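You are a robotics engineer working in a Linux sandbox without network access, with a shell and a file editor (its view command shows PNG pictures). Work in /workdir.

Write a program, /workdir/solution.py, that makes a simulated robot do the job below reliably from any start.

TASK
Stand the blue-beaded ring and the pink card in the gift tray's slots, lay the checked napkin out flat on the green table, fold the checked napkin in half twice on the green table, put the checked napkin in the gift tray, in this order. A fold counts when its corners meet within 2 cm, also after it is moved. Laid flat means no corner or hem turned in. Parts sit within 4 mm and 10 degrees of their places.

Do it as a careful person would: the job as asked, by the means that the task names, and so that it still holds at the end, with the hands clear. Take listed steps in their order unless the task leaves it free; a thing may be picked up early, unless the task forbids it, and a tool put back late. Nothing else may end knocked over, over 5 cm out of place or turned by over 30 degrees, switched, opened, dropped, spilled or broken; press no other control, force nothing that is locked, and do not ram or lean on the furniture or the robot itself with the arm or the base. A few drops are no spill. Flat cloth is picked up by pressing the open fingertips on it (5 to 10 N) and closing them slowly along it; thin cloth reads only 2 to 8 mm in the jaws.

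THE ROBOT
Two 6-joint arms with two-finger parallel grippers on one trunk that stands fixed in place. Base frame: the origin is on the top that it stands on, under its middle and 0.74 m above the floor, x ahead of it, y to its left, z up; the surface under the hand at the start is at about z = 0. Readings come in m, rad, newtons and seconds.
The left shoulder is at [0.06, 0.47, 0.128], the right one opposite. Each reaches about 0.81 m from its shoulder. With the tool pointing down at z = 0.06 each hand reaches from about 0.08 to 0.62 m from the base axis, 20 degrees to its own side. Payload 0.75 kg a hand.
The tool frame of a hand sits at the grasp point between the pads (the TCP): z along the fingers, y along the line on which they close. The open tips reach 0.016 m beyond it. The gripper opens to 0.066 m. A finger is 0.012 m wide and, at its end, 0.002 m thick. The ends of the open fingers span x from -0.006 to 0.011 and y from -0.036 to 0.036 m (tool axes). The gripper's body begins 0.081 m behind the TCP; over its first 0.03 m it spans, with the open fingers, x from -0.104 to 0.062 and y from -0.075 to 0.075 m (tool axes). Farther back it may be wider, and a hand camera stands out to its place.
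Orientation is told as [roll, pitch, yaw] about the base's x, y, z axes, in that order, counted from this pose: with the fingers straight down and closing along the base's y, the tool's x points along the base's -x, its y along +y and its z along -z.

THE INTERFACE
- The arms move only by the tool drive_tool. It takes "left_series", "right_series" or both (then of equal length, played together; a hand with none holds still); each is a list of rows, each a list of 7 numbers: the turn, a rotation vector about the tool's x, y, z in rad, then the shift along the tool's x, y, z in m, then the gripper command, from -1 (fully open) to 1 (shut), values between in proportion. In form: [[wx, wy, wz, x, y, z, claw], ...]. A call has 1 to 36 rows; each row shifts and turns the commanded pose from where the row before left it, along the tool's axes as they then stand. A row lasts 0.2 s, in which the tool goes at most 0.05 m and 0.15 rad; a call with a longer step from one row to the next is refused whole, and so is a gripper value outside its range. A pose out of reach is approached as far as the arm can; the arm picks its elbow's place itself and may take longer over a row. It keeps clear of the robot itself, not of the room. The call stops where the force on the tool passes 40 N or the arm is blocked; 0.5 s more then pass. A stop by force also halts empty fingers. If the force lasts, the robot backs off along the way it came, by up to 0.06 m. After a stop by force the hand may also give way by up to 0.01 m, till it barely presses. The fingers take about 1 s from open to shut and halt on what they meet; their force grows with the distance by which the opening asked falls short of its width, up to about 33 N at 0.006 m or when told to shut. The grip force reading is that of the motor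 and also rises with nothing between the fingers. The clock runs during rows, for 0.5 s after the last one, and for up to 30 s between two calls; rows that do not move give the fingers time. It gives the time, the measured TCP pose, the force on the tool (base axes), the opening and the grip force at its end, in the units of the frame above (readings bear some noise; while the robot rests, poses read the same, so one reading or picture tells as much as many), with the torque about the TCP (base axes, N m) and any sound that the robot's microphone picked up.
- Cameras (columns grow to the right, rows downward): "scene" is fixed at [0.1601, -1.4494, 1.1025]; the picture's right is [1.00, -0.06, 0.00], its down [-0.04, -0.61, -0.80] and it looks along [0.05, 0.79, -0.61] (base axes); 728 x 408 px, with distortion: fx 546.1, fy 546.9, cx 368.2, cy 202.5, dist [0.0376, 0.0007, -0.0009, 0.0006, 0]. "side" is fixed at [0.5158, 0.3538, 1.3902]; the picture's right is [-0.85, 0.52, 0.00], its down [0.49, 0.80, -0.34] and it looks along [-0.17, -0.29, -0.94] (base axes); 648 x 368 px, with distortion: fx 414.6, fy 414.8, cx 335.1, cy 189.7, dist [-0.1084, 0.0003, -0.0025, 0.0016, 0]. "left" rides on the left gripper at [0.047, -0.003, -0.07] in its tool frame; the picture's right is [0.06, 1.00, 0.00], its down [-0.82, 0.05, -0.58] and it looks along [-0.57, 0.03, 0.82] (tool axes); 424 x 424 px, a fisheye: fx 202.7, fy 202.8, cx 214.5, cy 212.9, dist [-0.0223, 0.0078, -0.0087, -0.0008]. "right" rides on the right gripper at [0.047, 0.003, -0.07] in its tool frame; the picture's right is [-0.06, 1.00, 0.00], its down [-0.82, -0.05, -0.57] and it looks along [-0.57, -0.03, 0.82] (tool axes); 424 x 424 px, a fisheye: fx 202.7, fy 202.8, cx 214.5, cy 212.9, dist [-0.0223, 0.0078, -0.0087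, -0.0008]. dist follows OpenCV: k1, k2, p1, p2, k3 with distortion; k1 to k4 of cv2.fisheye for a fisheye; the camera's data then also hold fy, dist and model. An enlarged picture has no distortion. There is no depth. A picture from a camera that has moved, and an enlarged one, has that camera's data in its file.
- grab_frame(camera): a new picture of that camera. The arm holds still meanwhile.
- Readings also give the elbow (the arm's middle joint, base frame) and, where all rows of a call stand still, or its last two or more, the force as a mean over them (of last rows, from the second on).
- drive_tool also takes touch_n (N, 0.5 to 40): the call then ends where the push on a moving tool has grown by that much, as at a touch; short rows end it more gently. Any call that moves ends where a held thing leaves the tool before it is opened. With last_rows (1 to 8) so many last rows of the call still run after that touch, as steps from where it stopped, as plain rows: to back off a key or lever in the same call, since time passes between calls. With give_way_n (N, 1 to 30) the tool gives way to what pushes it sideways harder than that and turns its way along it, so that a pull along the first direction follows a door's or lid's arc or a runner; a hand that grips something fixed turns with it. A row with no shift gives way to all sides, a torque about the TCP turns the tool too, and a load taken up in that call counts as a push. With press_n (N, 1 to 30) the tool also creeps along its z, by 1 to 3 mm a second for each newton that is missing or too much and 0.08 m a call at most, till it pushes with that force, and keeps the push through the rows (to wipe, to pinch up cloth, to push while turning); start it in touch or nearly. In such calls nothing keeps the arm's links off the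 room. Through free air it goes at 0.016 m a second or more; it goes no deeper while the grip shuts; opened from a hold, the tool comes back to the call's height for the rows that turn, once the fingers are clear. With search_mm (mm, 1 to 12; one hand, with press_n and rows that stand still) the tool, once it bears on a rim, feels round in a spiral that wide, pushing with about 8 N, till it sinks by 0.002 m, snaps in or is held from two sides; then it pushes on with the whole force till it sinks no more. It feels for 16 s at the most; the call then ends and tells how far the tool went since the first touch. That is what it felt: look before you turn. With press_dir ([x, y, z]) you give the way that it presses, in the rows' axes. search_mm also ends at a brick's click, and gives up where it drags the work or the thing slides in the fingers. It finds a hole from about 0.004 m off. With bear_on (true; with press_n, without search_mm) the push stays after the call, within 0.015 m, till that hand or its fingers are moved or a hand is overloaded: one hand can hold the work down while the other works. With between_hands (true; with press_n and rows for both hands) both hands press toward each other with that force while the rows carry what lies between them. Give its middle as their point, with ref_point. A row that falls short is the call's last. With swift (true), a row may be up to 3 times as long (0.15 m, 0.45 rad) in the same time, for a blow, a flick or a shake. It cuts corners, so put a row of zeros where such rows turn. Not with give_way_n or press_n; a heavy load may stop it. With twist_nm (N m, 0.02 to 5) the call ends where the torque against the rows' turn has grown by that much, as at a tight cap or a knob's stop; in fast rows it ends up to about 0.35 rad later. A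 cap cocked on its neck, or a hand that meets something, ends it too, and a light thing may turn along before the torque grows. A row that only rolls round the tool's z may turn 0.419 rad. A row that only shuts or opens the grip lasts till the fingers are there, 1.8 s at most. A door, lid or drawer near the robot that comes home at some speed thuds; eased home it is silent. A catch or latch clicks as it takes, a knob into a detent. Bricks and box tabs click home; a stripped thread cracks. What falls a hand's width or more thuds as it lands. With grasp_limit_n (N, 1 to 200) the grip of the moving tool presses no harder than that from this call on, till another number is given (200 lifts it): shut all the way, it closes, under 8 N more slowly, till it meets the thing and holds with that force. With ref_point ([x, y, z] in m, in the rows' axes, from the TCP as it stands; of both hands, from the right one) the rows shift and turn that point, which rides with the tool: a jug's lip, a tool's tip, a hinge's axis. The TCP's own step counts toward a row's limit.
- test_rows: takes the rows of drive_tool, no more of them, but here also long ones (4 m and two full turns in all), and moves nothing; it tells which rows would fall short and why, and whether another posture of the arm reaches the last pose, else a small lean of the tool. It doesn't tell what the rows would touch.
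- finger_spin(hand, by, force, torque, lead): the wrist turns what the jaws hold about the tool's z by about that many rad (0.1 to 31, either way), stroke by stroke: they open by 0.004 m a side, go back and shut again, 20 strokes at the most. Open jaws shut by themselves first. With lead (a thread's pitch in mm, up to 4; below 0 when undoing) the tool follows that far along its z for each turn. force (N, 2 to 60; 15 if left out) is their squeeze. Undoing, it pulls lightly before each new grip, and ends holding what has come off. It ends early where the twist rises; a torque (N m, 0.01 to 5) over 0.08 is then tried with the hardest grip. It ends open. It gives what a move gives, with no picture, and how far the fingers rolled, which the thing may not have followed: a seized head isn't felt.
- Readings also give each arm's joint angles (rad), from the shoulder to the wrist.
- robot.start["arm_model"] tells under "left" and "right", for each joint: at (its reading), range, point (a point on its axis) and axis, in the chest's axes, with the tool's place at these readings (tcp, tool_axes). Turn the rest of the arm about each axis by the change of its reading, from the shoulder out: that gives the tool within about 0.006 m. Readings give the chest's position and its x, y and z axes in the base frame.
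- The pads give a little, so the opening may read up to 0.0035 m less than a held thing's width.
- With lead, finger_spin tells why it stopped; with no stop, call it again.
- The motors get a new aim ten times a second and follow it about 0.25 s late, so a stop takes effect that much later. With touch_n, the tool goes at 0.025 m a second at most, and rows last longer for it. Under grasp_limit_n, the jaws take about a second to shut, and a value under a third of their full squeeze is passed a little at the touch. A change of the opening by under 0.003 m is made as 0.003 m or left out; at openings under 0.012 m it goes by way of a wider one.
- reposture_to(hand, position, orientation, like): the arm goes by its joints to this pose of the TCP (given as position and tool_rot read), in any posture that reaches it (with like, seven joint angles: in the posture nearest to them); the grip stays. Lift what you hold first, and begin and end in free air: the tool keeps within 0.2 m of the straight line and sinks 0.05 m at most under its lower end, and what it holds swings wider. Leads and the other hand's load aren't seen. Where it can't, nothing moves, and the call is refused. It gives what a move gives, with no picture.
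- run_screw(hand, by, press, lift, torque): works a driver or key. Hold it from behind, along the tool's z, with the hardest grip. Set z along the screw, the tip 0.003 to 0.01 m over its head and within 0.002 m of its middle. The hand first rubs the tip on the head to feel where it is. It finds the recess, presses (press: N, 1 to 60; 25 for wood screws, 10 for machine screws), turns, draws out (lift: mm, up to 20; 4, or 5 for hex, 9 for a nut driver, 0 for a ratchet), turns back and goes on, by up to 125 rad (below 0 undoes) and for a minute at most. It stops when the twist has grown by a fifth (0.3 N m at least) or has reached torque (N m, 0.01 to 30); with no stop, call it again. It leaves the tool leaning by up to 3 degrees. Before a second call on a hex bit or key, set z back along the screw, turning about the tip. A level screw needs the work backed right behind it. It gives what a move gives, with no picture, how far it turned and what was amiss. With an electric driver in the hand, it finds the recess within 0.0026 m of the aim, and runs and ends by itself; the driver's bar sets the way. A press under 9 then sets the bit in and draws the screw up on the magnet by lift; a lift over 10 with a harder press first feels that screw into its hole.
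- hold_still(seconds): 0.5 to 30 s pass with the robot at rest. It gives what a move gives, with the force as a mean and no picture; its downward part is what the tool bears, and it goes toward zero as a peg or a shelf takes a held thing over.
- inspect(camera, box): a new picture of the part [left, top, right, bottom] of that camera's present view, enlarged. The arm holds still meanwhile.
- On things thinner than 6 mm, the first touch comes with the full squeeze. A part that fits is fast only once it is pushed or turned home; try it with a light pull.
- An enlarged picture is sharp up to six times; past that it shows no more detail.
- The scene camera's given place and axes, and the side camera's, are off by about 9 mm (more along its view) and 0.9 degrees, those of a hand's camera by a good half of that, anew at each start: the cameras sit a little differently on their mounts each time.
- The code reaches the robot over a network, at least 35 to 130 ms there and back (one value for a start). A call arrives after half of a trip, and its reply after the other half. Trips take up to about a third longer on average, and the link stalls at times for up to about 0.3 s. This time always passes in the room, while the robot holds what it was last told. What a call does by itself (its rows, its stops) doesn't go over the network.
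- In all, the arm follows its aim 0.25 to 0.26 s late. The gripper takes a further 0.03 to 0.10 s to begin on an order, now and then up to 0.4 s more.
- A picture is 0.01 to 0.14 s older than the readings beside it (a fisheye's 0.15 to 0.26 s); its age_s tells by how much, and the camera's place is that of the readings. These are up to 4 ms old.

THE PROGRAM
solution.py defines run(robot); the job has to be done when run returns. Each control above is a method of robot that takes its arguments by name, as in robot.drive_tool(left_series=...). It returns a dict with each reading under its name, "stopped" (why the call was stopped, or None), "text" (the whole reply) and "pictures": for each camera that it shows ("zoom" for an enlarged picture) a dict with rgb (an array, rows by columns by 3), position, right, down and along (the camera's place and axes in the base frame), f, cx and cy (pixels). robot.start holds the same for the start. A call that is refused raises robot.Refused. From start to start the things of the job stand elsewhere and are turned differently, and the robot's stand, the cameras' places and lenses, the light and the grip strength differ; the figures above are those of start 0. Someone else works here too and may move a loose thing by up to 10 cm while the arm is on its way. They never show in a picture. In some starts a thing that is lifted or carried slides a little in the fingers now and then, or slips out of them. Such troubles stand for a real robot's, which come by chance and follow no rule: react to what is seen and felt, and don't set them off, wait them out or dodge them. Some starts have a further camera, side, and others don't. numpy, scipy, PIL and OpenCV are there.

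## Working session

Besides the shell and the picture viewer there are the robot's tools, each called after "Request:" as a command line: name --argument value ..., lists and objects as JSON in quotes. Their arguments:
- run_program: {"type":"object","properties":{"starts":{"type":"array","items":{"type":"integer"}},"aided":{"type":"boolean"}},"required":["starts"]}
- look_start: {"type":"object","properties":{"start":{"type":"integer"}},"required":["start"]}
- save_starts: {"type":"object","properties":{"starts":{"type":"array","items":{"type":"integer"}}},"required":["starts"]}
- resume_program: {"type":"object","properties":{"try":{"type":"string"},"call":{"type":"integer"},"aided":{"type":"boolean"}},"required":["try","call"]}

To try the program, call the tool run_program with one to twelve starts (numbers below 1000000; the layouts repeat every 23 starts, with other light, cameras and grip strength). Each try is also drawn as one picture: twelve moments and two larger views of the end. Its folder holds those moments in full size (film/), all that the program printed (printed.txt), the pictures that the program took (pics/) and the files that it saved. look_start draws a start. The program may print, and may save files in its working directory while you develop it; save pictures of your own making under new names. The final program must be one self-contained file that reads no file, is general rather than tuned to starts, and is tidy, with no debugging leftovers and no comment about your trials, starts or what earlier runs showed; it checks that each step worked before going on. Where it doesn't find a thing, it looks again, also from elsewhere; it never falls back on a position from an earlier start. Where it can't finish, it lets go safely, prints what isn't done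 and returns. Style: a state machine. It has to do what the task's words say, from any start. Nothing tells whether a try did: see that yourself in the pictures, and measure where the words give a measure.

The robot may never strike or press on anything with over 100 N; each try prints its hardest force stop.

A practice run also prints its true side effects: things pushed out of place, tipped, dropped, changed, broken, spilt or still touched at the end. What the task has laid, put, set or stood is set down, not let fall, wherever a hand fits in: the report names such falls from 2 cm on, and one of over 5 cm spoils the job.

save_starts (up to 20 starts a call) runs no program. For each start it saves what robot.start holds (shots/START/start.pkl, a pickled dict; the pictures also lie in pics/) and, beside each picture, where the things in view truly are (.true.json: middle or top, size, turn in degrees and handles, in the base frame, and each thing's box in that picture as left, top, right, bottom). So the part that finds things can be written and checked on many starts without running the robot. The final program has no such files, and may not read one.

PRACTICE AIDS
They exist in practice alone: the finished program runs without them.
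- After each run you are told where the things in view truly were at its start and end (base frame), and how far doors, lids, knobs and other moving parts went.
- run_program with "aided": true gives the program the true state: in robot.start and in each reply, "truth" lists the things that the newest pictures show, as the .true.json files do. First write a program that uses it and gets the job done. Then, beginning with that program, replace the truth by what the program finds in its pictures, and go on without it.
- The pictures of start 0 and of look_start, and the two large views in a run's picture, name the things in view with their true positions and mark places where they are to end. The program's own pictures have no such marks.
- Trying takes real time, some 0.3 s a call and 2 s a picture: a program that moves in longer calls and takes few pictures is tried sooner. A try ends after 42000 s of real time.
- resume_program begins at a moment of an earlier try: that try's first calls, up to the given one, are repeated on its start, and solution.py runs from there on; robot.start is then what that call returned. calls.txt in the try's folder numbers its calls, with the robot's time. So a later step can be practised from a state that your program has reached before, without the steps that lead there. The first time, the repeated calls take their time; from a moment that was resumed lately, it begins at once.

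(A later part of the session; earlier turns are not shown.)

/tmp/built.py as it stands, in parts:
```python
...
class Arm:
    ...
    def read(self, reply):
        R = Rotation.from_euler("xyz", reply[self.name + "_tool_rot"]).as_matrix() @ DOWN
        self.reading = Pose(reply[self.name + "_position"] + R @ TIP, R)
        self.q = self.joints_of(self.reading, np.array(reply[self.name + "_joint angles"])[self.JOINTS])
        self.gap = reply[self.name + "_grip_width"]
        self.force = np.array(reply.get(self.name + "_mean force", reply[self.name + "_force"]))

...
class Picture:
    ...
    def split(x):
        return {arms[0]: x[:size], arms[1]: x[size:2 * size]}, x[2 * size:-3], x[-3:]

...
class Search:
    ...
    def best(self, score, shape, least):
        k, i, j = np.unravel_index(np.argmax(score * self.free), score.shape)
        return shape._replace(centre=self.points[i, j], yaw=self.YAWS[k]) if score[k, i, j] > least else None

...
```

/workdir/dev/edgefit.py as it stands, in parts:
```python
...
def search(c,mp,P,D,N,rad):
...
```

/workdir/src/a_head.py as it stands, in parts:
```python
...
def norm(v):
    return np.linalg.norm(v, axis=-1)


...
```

View /workdir/pics/m.png

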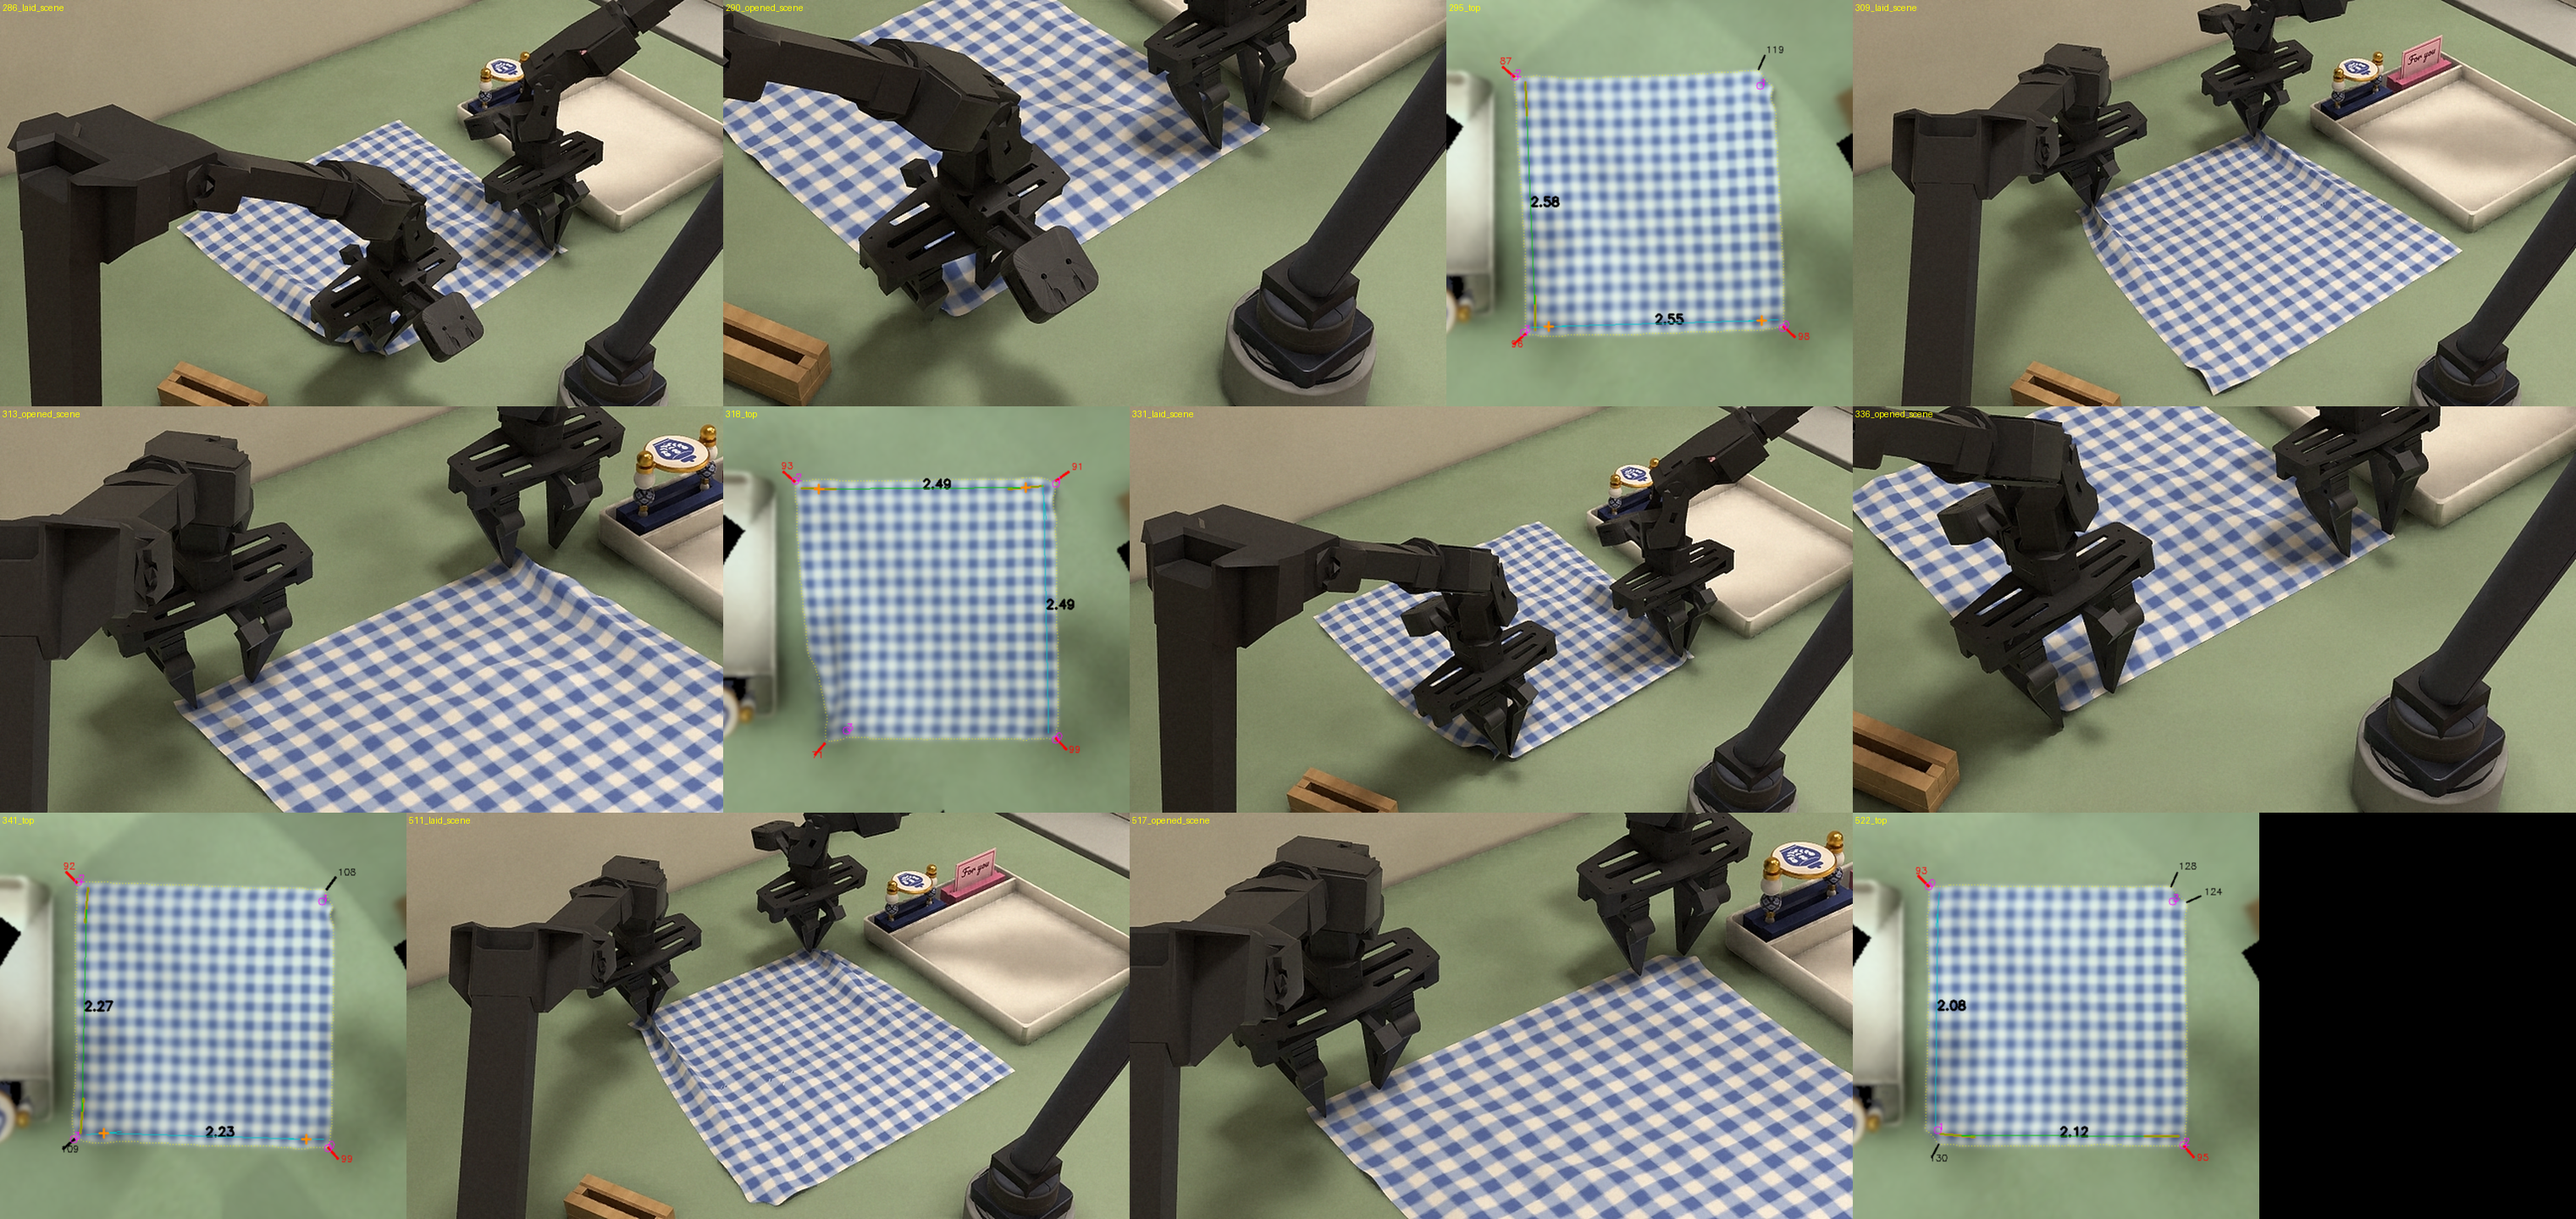

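```bash
cd /workdir; cat > dev/lays.py <<'E'
"""per-lay table of what became of each corner"""
import sys,re,glob,numpy as np
from numpy.linalg import norm
def vec(s): return np.array(list(map(int,s.split())))
def idx(l): return {int(i):vec(v) for i,v in re.findall(r'(\d):\[([-\d ]+)\]',l)}
def offs(C):
    """how far each corner is inside its place, judged from the best three"""
    P=np.array([C[i][:2] for i in range(4)],float); best=None
    for s in(1,-1):
        S=np.array([[-1,-1],[1,-1],[1,1],[-1,1]])*170.*[1,s]; w=np.ones(4)
        for it in range(30):
            a,b=(w@S)/w.sum(),(w@P)/w.sum(); H=((S-a).T*w)@(P-b); t=np.arctan2(H[0,1]-H[1,0],H[0,0]+H[1,1]); R=np.array([[np.cos(t),np.sin(t)],[-np.sin(t),np.cos(t)]])
            r=norm((S-a)@R+b-P,axis=1); w=1/(r+3)**2
        if best is None or r.sum()<best.sum(): best=r
    return best
def lays(f):
    out=[]; cur={}; C=None
    L=open(f).read().split('\n')
    for k,l in enumerate(L):
        if ' NAP ' in l:
            C=idx(L[k+1]) if L[k+1].startswith('      ') else None
            if cur.get('laid'): cur['after']=C; cur['nap']=l; out.append(cur)
            cur={'before':C,'n':l.split()[0],'open0':float(re.search(r'open (\S+)',l)[1])}
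        elif m:=re.match(r' \d+ hem ([\d.]+)(L?) \[([-\d ]+)\] \[([-\d ]+)\]',l): cur.update(L=m[2],grips=[vec(m[3]),vec(m[4])])
        elif 'FLIP' in l: cur['flip']=1
        elif m:=re.match(r' \d+ span (\S+) -> (\S+)',l): cur['span']=float(m[1])*1e3,float(m[2])*1e3
        elif l.startswith('     hang'): cur['hang']=idx(l)
        elif ' laid ' in l and 'grips' in cur: cur['laid']=idx(l)
        elif 'cloth opened' in l and 'grips' in cur: cur['neat']=1
    return out
if __name__=='__main__':
  for run in sys.argv[1:]:
    for f in sorted(glob.glob(f'/workdir/runs/{run}_start*/out.txt')):
        print('##',f.split('/')[-2])
        for c in lays(f):
            if not c['after']: continue
            o1=offs(c['after']); o0=offs(c['before']) if c['before'] else [-1]*4; H=c['hang']; top=sorted(range(4),key=lambda i:-H[i][2])[:2]
            s=''
            for i in range(4):
                z0=c['before'][i][2] if c['before'] else -1
                if i in top:
                    a=min(norm(c['before'][i][:2]-g) for g in c['grips']) if c['before'] else -1
                    s+=' |P%s %3.0f z%-2d d%2.0f h%+3.0f l%+3.0f >%3.0f z%-2d'%('L' if H[i][1]>0 else 'R',o0[i],z0,a,abs(H[i][1])-c['span'][1]/2,abs(c['laid'][i][1])-c['span'][1]/2,o1[i],c['after'][i][2])
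                else: s+=' |t  %3.0f z%-2d               >%3.0f z%-2d'%(o0[i],z0,o1[i],c['after'][i][2])
            print(c['n'],'%3.0f%%'%(100*c['open0']),c['L'] or '-','F' if c.get('flip') else 'N' if c.get('neat') else '-','far' if c['laid'][top[0]][0]>350 else 'nea',s)
E
python dev/lays.py 090 | head -150
```

```text
## 090_start70
219  57% L - far  |PR  -1 z-1 d-1 h +2 l -4 > 59 z5  |PL  -1 z-1 d-1 h -0 l+10 > 53 z1  |t   -1 z-1               >  1 z1  |t   -1 z-1               >  1 z11
239  84% L N nea  |t   59 z5                >  1 z1  |t   53 z1                >  6 z1  |PL   1 z1  d32 h-13 l+10 >  4 z1  |PR   1 z11 d32 h +8 l+18 >  4 z1 
372  38% L - nea  |PL  -1 z-1 d-1 h +3 l-20 > 89 z2  |PR  -1 z-1 d-1 h-17 l-15 > 75 z1  |t   -1 z-1               >  1 z1  |t   -1 z-1               >  1 z1 
391  89% L N far  |t   89 z2                >  2 z1  |t   75 z1                > 26 z1  |PR   1 z1  d36 h +6 l +8 >  2 z1  |PL   1 z1  d30 h +8 l+10 >  1 z3 
414  99% L N nea  |PR   2 z1  d28 h -3 l -5 >  0 z1  |t   26 z1                > 23 z1  |t    2 z1                >  2 z1  |PL   1 z3  d37 h +8 l+10 >  4 z4 
455  95% L F nea  |t    1 z1                >  2 z12 |PR  20 z1  d26 h +0 l +0 >100 z16 |PL   6 z1  d33 h +2 l -0 > 85 z2  |t   23 z1                >  3 z1 
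474  83% L - far  |t    2 z12               >  8 z11 |t  100 z16               >  2 z12 |PL  85 z2  d12 h -1 l -5 >  4 z18 |PR   3 z1  d36 h-14 l-11 > 65 z1 
499  96% L N nea  |PR   8 z11 d28 h+11 l+16 >  0 z4  |PL   2 z12 d25 h +6 l+11 >  1 z12 |t    4 z18               >  2 z15 |t   65 z1                >  4 z1 
## 090_start71
199  56% L N far  |t   -1 z-1               >  1 z7  |PR  -1 z-1 d-1 h-12 l-18 > 35 z1  |PL  -1 z-1 d-1 h -0 l -4 >  2 z1  |t   -1 z-1               > 44 z29
227  94% L N nea  |PR   1 z7  d31 h-14 l +6 >  0 z4  |t   35 z1                >  6 z1  |t    2 z1                >  3 z1  |PL  44 z29 d28 h+16 l+34 > 51 z10
252  94% L N far  |t    0 z4                >  0 z3  |PR   6 z1  d29 h-20 l-22 > 64 z1  |PL   3 z1  d32 h -4 l -6 >  0 z1  |t   51 z10               > 12 z18
277  95% L N nea  |PL   0 z3  d32 h -1 l -6 > 63 z1  |PR  64 z1  d27 h-19 l-17 > 31 z1  |t    0 z1                >  1 z1  |t   12 z18               >  3 z18
300  94% - - far  |t   63 z1                >  2 z1  |t   31 z1                >  5 z1  |PR   1 z1  d33 h +7 l +7 > 36 z1  |PL   3 z18 d24 h+11 l+11 > 25 z3 
319  88% L N nea  |t    2 z1                >  7 z1  |PL   5 z1  d34 h-10 l-12 > 68 z3  |PR  36 z1  d17 h -0 l+22 >  0 z1  |t   25 z3                >  2 z11
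344  96% L N nea  |t    7 z1                >  4 z1  |t   68 z3                >  0 z1  |PL   0 z1  d37 h -8 l -8 > 64 z1  |PR   2 z11 d26 h +6 l+10 >  1 z8 
366  95% L N far  |PR   4 z1  d46 h +1 l+22 >  1 z1  |PL   0 z1  d32 h +7 l +7 >  1 z1  |t   64 z1                > 28 z1  |t    1 z8                >  1 z10
392  98% L N nea  |PR   1 z1  d29 h -7 l -2 >  5 z1  |t    1 z1                >  1 z1  |t   28 z1                >  6 z1  |PL   1 z10 d30 h -2 l+19 >  1 z9 
416  98% L F nea  |t    5 z1                >  1 z2  |PR   1 z1  d30 h-13 l -6 >102 z1  |PL   6 z1  d33 h-12 l+11 >102 z2  |t    1 z9                >  1 z1 
435  82% L N far  |PR   1 z2  d28 h -2 l +4 >  2 z1  |t  102 z1                >  0 z7  |t  102 z2                >  5 z2  |PL   1 z1  d34 h +4 l +8 >  5 z1 
515  48% L N nea  |PL  -1 z-1 d-1 h-10 l -8 > 32 z1  |t   -1 z-1               > 11 z10 |t   -1 z-1               >  2 z8  |PR  -1 z-1 d-1 h +4 l +5 >  1 z1 
## 090_start72
183  65% L N far  |t   -1 z-1               > 46 z8  |t   -1 z-1               >  1 z1  |PR  -1 z-1 d-1 h -2 l +0 >  4 z1  |PL  -1 z-1 d-1 h+10 l+21 > 16 z1 
208  89% L N nea  |t   46 z8                >  1 z10 |PL   1 z1  d41 h-12 l-20 > 66 z2  |PR   4 z1  d25 h +6 l+12 >  2 z1  |t   16 z1                >  1 z5 
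232  97% L N far  |PL   1 z10 d28 h -4 l+10 >  1 z4  |t   66 z2                >  4 z1  |t    2 z1                >  1 z1  |PR   1 z5  d30 h-10 l -2 > 18 z1 
256  98% L N nea  |t    1 z4                >  1 z4  |PL   4 z1  d34 h -8 l+14 >  5 z1  |PR   1 z1  d34 h +0 l+14 >  2 z1  |t   18 z1                > 21 z1 
279 100% L F far  |PL   1 z4  d25 h +6 l +7 > 84 z13 |PR   5 z1  d39 h -7 l +0 >103 z7  |t    2 z1                >  1 z1  |t   21 z1                >  2 z11
298  88% - - nea  |t   84 z13               >  2 z1  |t  103 z7                >  3 z3  |PR   1 z1  d40 h +2 l +0 > 35 z1  |PL   2 z11 d32 h+12 l +8 > 16 z12
316  93% L N far  |PL   2 z1  d31 h -3 l+11 >  4 z1  |PR   3 z3  d30 h +1 l+10 >  0 z6  |t   35 z1                >  4 z1  |t   16 z12               >  9 z12
341 100% L N nea  |t    4 z1                >  6 z1  |PR   0 z6  d26 h +4 l+12 >  1 z5  |PL   4 z1  d42 h-17 l -8 > 32 z1  |t    9 z12               >  9 z12
365  98% L N far  |PR   6 z1  d30 h-12 l +7 >  3 z1  |t    1 z5                >  4 z8  |t   32 z1                >  1 z1  |PL   9 z12 d26 h +4 l +6 >  2 z10
## 090_start73
195  50% L - nea  |PR  -1 z-1 d-1 h-11 l -2 >  0 z1  |t   -1 z-1               >  0 z1  |t   -1 z-1               > 62 z1  |PL  -1 z-1 d-1 h-30 l-28 >171 z1 
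214  83% L - far  |t    0 z1                >  2 z1  |PR   0 z1  d30 h-12 l-21 > 73 z1  |PL  62 z1  d15 h -6 l -4 > 38 z1  |t  171 z1                >  1 z1 
236  91% L N nea  |PR   2 z1  d36 h -4 l+10 >  1 z1  |t   73 z1                >  6 z1  |t   38 z1                >  1 z1  |PL   1 z1  d38 h -6 l+12 >  3 z1 
392  74% L - far  |PR  -1 z-1 d-1 h +4 l+16 >  4 z3  |PL  -1 z-1 d-1 h-26 l-14 > 95 z1  |t   -1 z-1               > 10 z1  |t   -1 z-1               >  5 z1 
412  92% L N nea  |t    4 z3                >  3 z3  |t   95 z1                >  5 z1  |PL  10 z1  d34 h -0 l+14 >  1 z1  |PR   5 z1  d31 h +2 l+14 >  1 z1 
456  96% L N far  |PR  11 z1  d30 h -0 l +8 >  1 z1  |PL   1 z1  d37 h +0 l-12 > 70 z1  |t    1 z1                >100 z1  |t   19 z1                > 14 z1 
480  86% L N far  |t    1 z1                >  0 z3  |PR  70 z1  d 5 h+14 l+13 > 33 z4  |PL 100 z1  d20 h -1 l -7 > 77 z1  |t   14 z1                > 31 z1 
505  85% L N nea  |PL   0 z3  d38 h-11 l +8 >  0 z4  |PR  33 z4  d24 h -5 l +1 > 65 z2  |t   77 z1                > 94 z1  |t   31 z1                > 22 z1 
## 090_start74
258  77% L N far  |PR  -1 z-1 d-1 h +2 l +6 >  1 z1  |PL  -1 z-1 d-1 h+16 l+18 >  1 z1  |t   -1 z-1               > 58 z4  |t   -1 z-1               > 18 z6 
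283  92% L N far  |PR   1 z1  d28 h -6 l -8 >  5 z1  |PL   1 z1  d35 h-10 l -0 > 26 z1  |t   58 z4                >  6 z1  |t   18 z6                >  5 z7 
306  99% L N nea  |t    5 z1                >  1 z1  |t   26 z1                > 24 z1  |PL   6 z1  d33 h -6 l+12 >  3 z1  |PR   5 z7  d32 h +9 l+14 >  1 z10
332 100% L F far  |PR   1 z1  d31 h -0 l +6 >102 z1  |t   24 z1                >  3 z12 |t    3 z1                >  2 z3  |PL   1 z10 d28 h+12 l+14 >115 z9 
351  83% L N nea  |t  102 z1                >  4 z1  |PR   3 z12 d32 h +6 l+12 >  4 z10 |PL   2 z3  d31 h +8 l +6 >  3 z4  |t  115 z9                > 12 z1 
## 090_start75
203  73% L N nea  |t   -1 z-1               >  2 z3  |PL  -1 z-1 d-1 h-20 l +2 > 57 z1  |PR  -1 z-1 d-1 h +8 l +8 >  1 z1  |t   -1 z-1               >  4 z1 
225  95% L N far  |PL   2 z3  d30 h -7 l+11 >  2 z1  |t   57 z1                > 18 z11 |t    1 z1                >  1 z2  |PR   4 z1  d34 h-15 l -7 > 18 z1 
251  99% L N nea  |t    2 z1                >  1 z1  |PL  18 z11 d37 h-22 l +8 > 16 z1  |PR   1 z2  d30 h +2 l+12 >  2 z1  |t   18 z1                >  3 z1 
273  98% L F nea  |PL   1 z1  d29 h -6 l -6 >106 z10 |t   16 z1                >  1 z7  |t    2 z1                >  1 z1  |PR   3 z1  d34 h -2 l+12 > 97 z16
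291  88% L N far  |t  106 z10               >  6 z1  |PL   1 z7  d40 h-10 l -1 > 35 z1  |PR   1 z1  d32 h-11 l +8 >  1 z1  |t   97 z16               >  0 z5 
316  99% L N nea  |PL   6 z1  d29 h -6 l -4 >  1 z1  |t   35 z1                > 43 z1  |t    1 z1                >  3 z1  |PR   0 z5  d35 h-10 l+10 >  1 z7 
339 100% L F far  |t    1 z1                >  1 z4  |t   43 z1                >  8 z14 |PR   3 z1  d35 h +2 l +8 >105 z3  |PL   1 z7  d30 h-10 l +2 >101 z1 
357  82% L N nea  |PL   1 z4  d27 h -0 l+12 >  4 z2  |PR   8 z14 d25 h +6 l+10 >  8 z12 |t  105 z3                >  3 z1  |t  101 z1                >  2 z1 
## 090_start76
205  71% L - far  |t   -1 z-1               >  4 z4  |t   -1 z-1               >  1 z1  |PR  -1 z-1 d-1 h -6 l +6 > 42 z1  |PL  -1 z-1 d-1 h-20 l-46 >119 z1 
224  82% L N nea  |PL   4 z4  d32 h -4 l+12 >  2 z1  |PR   1 z1  d31 h-14 l-14 > 58 z1  |t   42 z1                >  2 z1  |t  119 z1                >  0 z1 
248  94% L N far  |t    2 z1                > 25 z1  |t   58 z1                >  1 z1  |PR   2 z1  d39 h+10 l+12 >  5 z1  |PL   0 z1  d31 h -6 l+12 >  1 z1 
274  93% L N nea  |t   25 z1                >  5 z1  |PL   1 z1  d35 h+10 l -2 > 26 z1  |PR   5 z1  d34 h +4 l+14 >  2 z1  |t    1 z1                >  0 z1 
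295  99% L N far  |PL   5 z1  d30 h +0 l+12 >  1 z1  |t   26 z1                >  0 z1  |t    2 z1                >  7 z1  |PR   0 z1  d34 h-12 l-19 > 63 z1 
318  95% L N nea  |t    1 z1                >  1 z1  |PL   0 z1  d39 h +9 l -4 > 23 z1  |PR   7 z1  d32 h -1 l +9 >  4 z1  |t   63 z1                >  2 z1 
341  99% L F nea  |PL   1 z1  d32 h +2 l +3 > 71 z6  |t   23 z1                >  8 z13 |t    4 z1                >  1 z1  |PR   2 z1  d41 h-11 l-18 >109 z1 
359  84% L N far  |PL  71 z6  d 8 h +6 l -0 >  3 z2  |PR   8 z13 d26 h+14 l+16 > 15 z9  |t    1 z1                >  1 z1  |t  109 z1                >  2 z6 
388  99% L N nea  |PL   3 z2  d32 h +6 l+14 >  0 z1  |t   15 z9                >  7 z11 |t    1 z1                >  1 z1  |PR   2 z6  d32 h -6 l -1 > 51 z1 
409  97% L N far  |t    0 z1                >  1 z1  |PL   7 z11 d28 h+12 l+12 >  1 z13 |PR   1 z1  d32 h -6 l +8 >  2 z1  |t   51 z1                > 16 z13
434  99% L N nea  |PR   1 z1  d31 h -6 l -8 > 45 z1  |PL   1 z13 d29 h+30 l+28 > 18 z9  |t    2 z1                >  1 z1  |t   16 z13               >  3 z12
456  98% L F far  |t   45 z1                >  2 z5  |PR  18 z9  d30 h +6 l+11 >107 z8  |PL   1 z1  d32 h +3 l +1 >114 z3  |t    3 z12               >  2 z1 
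475  83% L N nea  |PR   2 z5  d30 h +4 l+12 >  6 z1  |t  107 z8                >  1 z1  |t  114 z3                >  2 z1  |PL   2 z1  d31 h-18 l -6 > 21 z1 
497 100% L N far  |t    6 z1                >  1 z1  |PR   1 z1  d31 h -6 l -4 > 22 z1  |PL   2 z1  d32 h -4 l+14 >  1 z2  |t   21 z1                > 23 z1 
## 090_start77
329  53% L N far  |t   -1 z-1               > 29 z1  |t   -1 z-1               >  1 z1  |PL  -1 z-1 d-1 h -4 l -8 > 32 z1  |PR  -1 z-1 d-1 h+11 l+18 >  2 z4 
355  91% L N nea  |PR  29 z1  d38 h +2 l+16 >  2 z1  |PL   1 z1  d35 h +2 l+12 >  5 z2  |t   32 z1                >  1 z1  |t    2 z4                > 47 z1 
398  89% L N far  |PR   1 z1  d38 h+18 l+14 >  0 z1  |t    6 z1                >  0 z5  |t    9 z1                > 47 z1  |PL  61 z2  d21 h +8 l-12 > 54 z1 
423  84% L N nea  |PR   0 z1  d31 h+10 l+16 >  1 z3  |PL   0 z5  d37 h -2 l -6 > 24 z1  |t   47 z1                >  1 z1  |t   54 z1                > 47 z1 
446  92% L N far  |t    1 z3                >  2 z2  |t   24 z1                >  5 z1  |PL   1 z1  d27 h -0 l +4 >  1 z1  |PR  47 z1  d45 h-18 l +8 > 65 z1 
477  92% L N nea  |PL   2 z2  d41 h-18 l +6 >  6 z6  |t    5 z1                >  1 z1  |t    1 z1                > 24 z1  |PR  65 z1  d21 h-12 l-20 > 81 z1 
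503  88% - - far  |t    6 z6                >  1 z5  |PL   1 z1  d29 h +6 l +6 > 20 z1  |PR  24 z1  d28 h+26 l+24 > 22 z8  |t   81 z1                > 25 z17
## 090_start78
174  56% - - far  |t   -1 z-1               > 47 z9  |PR  -1 z-1 d-1 h +5 l +3 >  1 z1  |PL  -1 z-1 d-1 h+10 l +8 >  1 z1  |t   -1 z-1               > 70 z1 
192  87% L N nea  |PR  47 z9  d35 h -4 l+18 >  4 z1  |t    1 z1                >  2 z1  |t    1 z1                >  1 z1  |PL  70 z1  d31 h +4 l+10 >  3 z1 
339  36% L N nea  |PR  -1 z-1 d-1 h +5 l +3 > 36 z1  |PL  -1 z-1 d-1 h+13 l+11 >  1 z1  |t   -1 z-1               > 13 z23 |t   -1 z-1               > 75 z1 
363  90% L N nea  |t   36 z1                >  6 z1  |PR   1 z1  d35 h +4 l+26 > 10 z5  |PL  13 z23 d21 h +8 l -1 >  1 z7  |t   75 z1                >  7 z1 
385  97% L N far  |PR   6 z1  d34 h +4 l +4 >  0 z1  |t   10 z5                >  6 z5  |t    1 z7                >  3 z12 |PL   7 z1  d32 h +2 l -2 > 20 z1 
410  98% L F far  |PR   0 z1  d33 h +8 l+12 > 85 z2  |PL   6 z5  d34 h +4 l+10 >116 z4  |t    3 z12               >  1 z1  |t   20 z1                > 10 z11
447  77% - - far  |PR  -1 z-1 d-1 h +7 l +8 > 97 z13 |PL  -1 z-1 d-1 h -3 l -7 > 80 z1  |t   -1 z-1               >  0 z1  |t   -1 z-1               > 20 z10
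490  80% L N nea  |t   -1 z-1               >  1 z1  |t   -1 z-1               >  5 z1  |PL  -1 z-1 d-1 h-14 l+10 >  5 z1  |PR  -1 z-1 d-1 h +6 l+16 > 12 z12
## 090_start79
190  55% - - far  |PR  -1 z-1 d-1 h +6 l +4 > 34 z1  |t   -1 z-1               >  0 z6  |t   -1 z-1               > 13 z1  |PL  -1 z-1 d-1 h+34 l+20 >100 z1 
208  86% L N nea  |t   34 z1                >  4 z1  |PR   0 z6  d35 h -8 l+14 >  2 z4  |PL  13 z1  d34 h-12 l-14 > 55 z1  |t  100 z1                > 31 z1 
232  96% L N nea  |PR   4 z1  d32 h +4 l+12 >  0 z1  |PL   2 z4  d39 h -4 l +6 > 49 z1  |t   55 z1                >  0 z4  |t   31 z1                > 30 z1 
253  99% L N far  |t    0 z1                >  2 z1  |t   49 z1                > 13 z12 |PL   0 z4  d29 h +0 l +6 >  4 z2  |PR  30 z1  d25 h-14 l -6 > 44 z4 
281 100% L N nea  |t    2 z1                >  1 z1  |PR  13 z12 d33 h+18 l +8 >  9 z9  |PL   4 z2  d34 h +3 l +9 >  2 z3  |t   44 z4                > 26 z1 
304  98% L F far  |PR   1 z1  d30 h +6 l +9 >105 z2  |PL   9 z9  d36 h+10 l+13 >100 z11 |t    2 z3                >  0 z1  |t   26 z1                > 23 z15
323  83% L N nea  |t  105 z2                >  4 z4  |t  100 z11               > 28 z1  |PL   0 z1  d32 h -5 l -4 >  1 z1  |PR  23 z15 d26 h +7 l+19 > 10 z17
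345  98% L N nea  |PR   4 z4  d29 h+16 l+10 >  1 z7  |t   28 z1                >  1 z1  |t    1 z1                > 18 z1  |PL  10 z17 d40 h+13 l+18 > 27 z19
368  91% L N far  |t    1 z7                >  3 z7  |PR   1 z1  d34 h-13 l -5 > 21 z1  |PL  18 z1  d31 h -3 l+10 >  3 z1  |t   27 z19               > 15 z16
394  98% L F far  |PR   3 z7  d37 h +2 l +6 > 89 z24 |t   21 z1                > 10 z13 |t    3 z1                >  1 z2  |PL  15 z16 d33 h -6 l +2 > 96 z12
413  85% L N nea  |t   89 z24               >  5 z1  |PR  10 z13 d36 h+14 l+18 > 11 z13 |PL   1 z2  d32 h +0 l+14 >  2 z4  |t   96 z12               > 10 z1 
436  99% L N far  |PR   5 z1  d36 h -8 l+16 >  4 z1  |t   11 z13               > 12 z13 |t    2 z4                >  1 z6  |PL  10 z1  d32 h +4 l+10 >  0 z1 
461  98% L N nea  |t    4 z1                >  3 z1  |t   12 z13               >  9 z13 |PR   1 z6  d34 h+14 l+14 >  3 z4  |PL   0 z1  d31 h -2 l +6 >  1 z1 
482 100% L F far  |PL   3 z1  d29 h +2 l +4 >104 z2  |t    9 z13               > 13 z1  |t    3 z4                >  1 z1  |PR   1 z1  d34 h +4 l+14 > 98 z1 
501  82% L N nea  |t  104 z2                >  6 z2  |PL  13 z1  d25 h +7 l +3 > 24 z1  |PR   1 z1  d38 h +7 l +0 >  1 z1  |t   98 z1                >  6 z5 
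## 090_start80
194  70% L N far  |PL  -1 z-1 d-1 h -8 l+14 >  8 z3  |t   -1 z-1               > 68 z1  |t   -1 z-1               >  1 z2  |PR  -1 z-1 d-1 h +2 l +6 >  0 z12
222  90% L N nea  |t    8 z3                >  1 z4  |t   68 z1                > 59 z1  |PL   1 z2  d30 h-13 l+15 >  0 z5  |PR   0 z12 d30 h -2 l +5 >  5 z4 
241  96% L N nea  |PR   1 z4  d34 h +8 l+10 >  1 z1  |t   59 z1                > 59 z1  |t    0 z5                >  1 z5  |PL   5 z4  d39 h +6 l+20 > 60 z3 
262  88% L - far  |t    1 z1                > 69 z1  |PR  59 z1  d20 h-12 l +7 > 93 z7  |PL   1 z5  d35 h +1 l +0 >  0 z1  |t   60 z3                > 15 z22
306  78% L N far  |PR  -1 z-1 d-1 h +4 l+14 > 45 z1  |PL  -1 z-1 d-1 h+12 l+14 > 44 z10 |t   -1 z-1               >  1 z1  |t   -1 z-1               >  6 z18
333  89% L N nea  |t   45 z1                >  2 z1  |t   44 z10               > 18 z19 |PL   1 z1  d31 h -1 l+15 >  2 z1  |PR   6 z18 d29 h +5 l+11 >  1 z8 
357  97% L N far  |PR   2 z1  d35 h -4 l -6 >  1 z1  |PL  18 z19 d27 h+11 l+15 >  8 z15 |t    2 z1                >  1 z1  |t    1 z8                >  2 z8 
455  48% L N far  |PR  -1 z-1 d-1 h-10 l +4 >  1 z1  |PL  -1 z-1 d-1 h+18 l+16 > 10 z19 |t   -1 z-1               >  6 z1  |t   -1 z-1               >  4 z5 
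479  98% L F far  |t    1 z1                >  2 z3  |PL  10 z19 d39 h+27 l+21 > 92 z16 |PR   6 z1  d25 h -4 l -7 > 99 z2  |t    4 z5                >  1 z1 
499  84% L N nea  |PL   2 z3  d32 h+14 l+14 >  6 z9  |t   92 z16               >  4 z1  |t   99 z2                >  5 z6  |PR   1 z1  d28 h -8 l+14 >  1 z1 
522  98% L N far  |t    6 z9                >  2 z9  |PL   4 z1  d37 h +0 l +6 >  2 z1  |PR   5 z6  d33 h+12 l+10 >  6 z3  |t    1 z1                >  3 z1 
## 090_start81
280  57% - - nea  |t   -1 z-1               > 45 z1  |PR  -1 z-1 d-1 h +4 l +2 >  0 z1  |PL  -1 z-1 d-1 h +0 l +0 > 16 z1  |t   -1 z-1               > 55 z1 
299  86% L N far  |PR  45 z1  d35 h -5 l+10 >  2 z1  |t    0 z1                >  7 z1  |t   16 z1                > 14 z1  |PL  55 z1  d39 h -8 l +2 >  1 z1 
328  97% L N nea  |t    2 z1                >  0 z1  |t    7 z1                >  1 z1  |PR  14 z1  d28 h -3 l-14 >  7 z1  |PL   1 z1  d37 h -1 l +9 > 27 z1 
350  95% L N far  |PL   0 z1  d32 h -6 l +2 >  2 z1  |PR   1 z1  d36 h -0 l+12 >  3 z1  |t    7 z1                >  3 z1  |t   27 z1                > 17 z3 
376  96% L N nea  |t    2 z1                >  1 z1  |PR   3 z1  d35 h +0 l+13 >  1 z1  |PL   3 z1  d33 h -9 l -5 > 38 z1  |t   17 z3                > 32 z1 
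399  95% L N nea  |PR   1 z1  d34 h +8 l+14 >  1 z1  |PL   1 z1  d36 h-14 l +0 > 68 z1  |t   38 z1                >  5 z1  |t   32 z1                > 21 z1 
422  92% L N nea  |PL   1 z1  d32 h -6 l -2 > 32 z1  |t   68 z1                > 16 z10 |t    5 z1                >  1 z1  |PR  21 z1  d27 h +0 l+22 > 14 z1 
445  93% L N nea  |t   32 z1                > 18 z6  |t   16 z10               >  2 z11 |PR   1 z1  d35 h -0 l+14 >  0 z1  |PL  14 z1  d28 h-12 l -6 > 52 z1 
472  92% L N nea  |t   18 z6                >  1 z5  |PR   2 z11 d28 h+16 l+18 >  7 z12 |PL   0 z1  d33 h +0 l -0 > 38 z1  |t   52 z1                > 10 z1 
```

```bash
cd /workdir; ls bak; grep -l "turn_out_corner" -r bak runs/*/out.txt | head; grep -n "def turn_out\|def tug" -A32 $(grep -l "def turn_out\|def tug" -r bak | head -3) | cut -d- -f3- | cut -c1-170 | head -70
```

```text
src_072
src_076
src_086
src_087
src_090
testbed_solution.py
bak/src_076/__pycache__/i_job.cpython-313.pyc
bak/src_076/i_job.py
bak/src_072/__pycache__/i_job.cpython-313.pyc
bak/src_072/i_job.py
runs/062_start47/out.txt
runs/062_start49/out.txt
runs/062_start50/out.txt
runs/062_start54/out.txt
bak/src_076/i_job.py:197:    def turn_out_corner(self):
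        corners, _, _, cuts = self.top.quad()
        k = np.argmax(cuts)
        self.tugs += 1
        free_corner(self.body, corners[k], unit(corners[k] - corners.mean(0)), cuts[k])
        return "inspect_napkin"

    def first_fold(self):
        self.folds = 0
        fold_first(self.body, self.top.quad().corners)
        self.folds, self.facing, self.napkin = 1, X, BENCH
        return "inspect_napkin"

    def place_napkin(self):
        """Slide the folded napkin round to where it is handy for its next step."""
        middle, (centre, facing) = np.mean(self.top.across(self.facing), axis=0), self.station()
        turn, along = wrap(bearing(facing) - bearing(self.facing)), np.cross(Z, self.facing)
        turn /= np.ceil(abs(turn) / 1.3)
        if self.folds == 1:
            along *= np.sign(along @ (Y - X))
            grips = {arm: Grip(middle + 0.11 * arm.side * along, bearing(self.facing)) for arm in self.body.arms}
        else:
            grips = {self.right: Grip(middle, bearing(along))}
        slide(self.body, grips, centre, turn, TOUCH + 0.003 * self.folds)
        self.facing, self.napkin = rot(0.8 * turn * Z) @ self.facing, centre
        return "inspect_napkin"

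    def second_fold(self):
        fold_second(self.body, self.top.quad().corners, self.facing)
        self.folds, self.facing = 2, np.cross(Z, self.facing)
        self.napkin = self.napkin - 0.085 * self.facing
        return "inspect_napkin"


bak/src_072/i_job.py:197:    def turn_out_corner(self):
        corners, _, _, cuts = self.top.quad()
        k = np.argmax(cuts)
        self.tugs += 1
        free_corner(self.body, corners[k], unit(corners[k] - corners.mean(0)), cuts[k])
        return "inspect_napkin"

    def first_fold(self):
        self.folds = 0
        fold_first(self.body, self.top.quad().corners)
        self.folds, self.facing, self.napkin = 1, X, BENCH
        return "inspect_napkin"

    def place_napkin(self):
        """Slide the folded napkin round to where it is handy for its next step."""
        middle, (centre, facing) = np.mean(self.top.across(self.facing), axis=0), self.station()
        turn, along = np.clip(wrap(bearing(facing) - bearing(self.facing)), -1.7, 1.7), np.cross(Z, self.facing)
        if self.folds == 1:
            along *= np.sign(along @ (Y - X))
            grips = {arm: Grip(middle + 0.11 * arm.side * along, bearing(self.facing)) for arm in self.body.arms}
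        else:
            grips = {self.right: Grip(middle, bearing(along))}
        slide(self.body, grips, centre, turn, TOUCH + 0.003 * self.folds)
        self.facing, self.napkin = rot(turn * Z) @ self.facing, centre
        return "inspect_napkin"

    def second_fold(self):
        fold_second(self.body, *self.top.across(self.facing))
        self.folds, self.facing = 2, -X
        return "inspect_napkin"

    def stow_napkin(self):
        self.note_tray(find_tray(self.body, self.tray))
```

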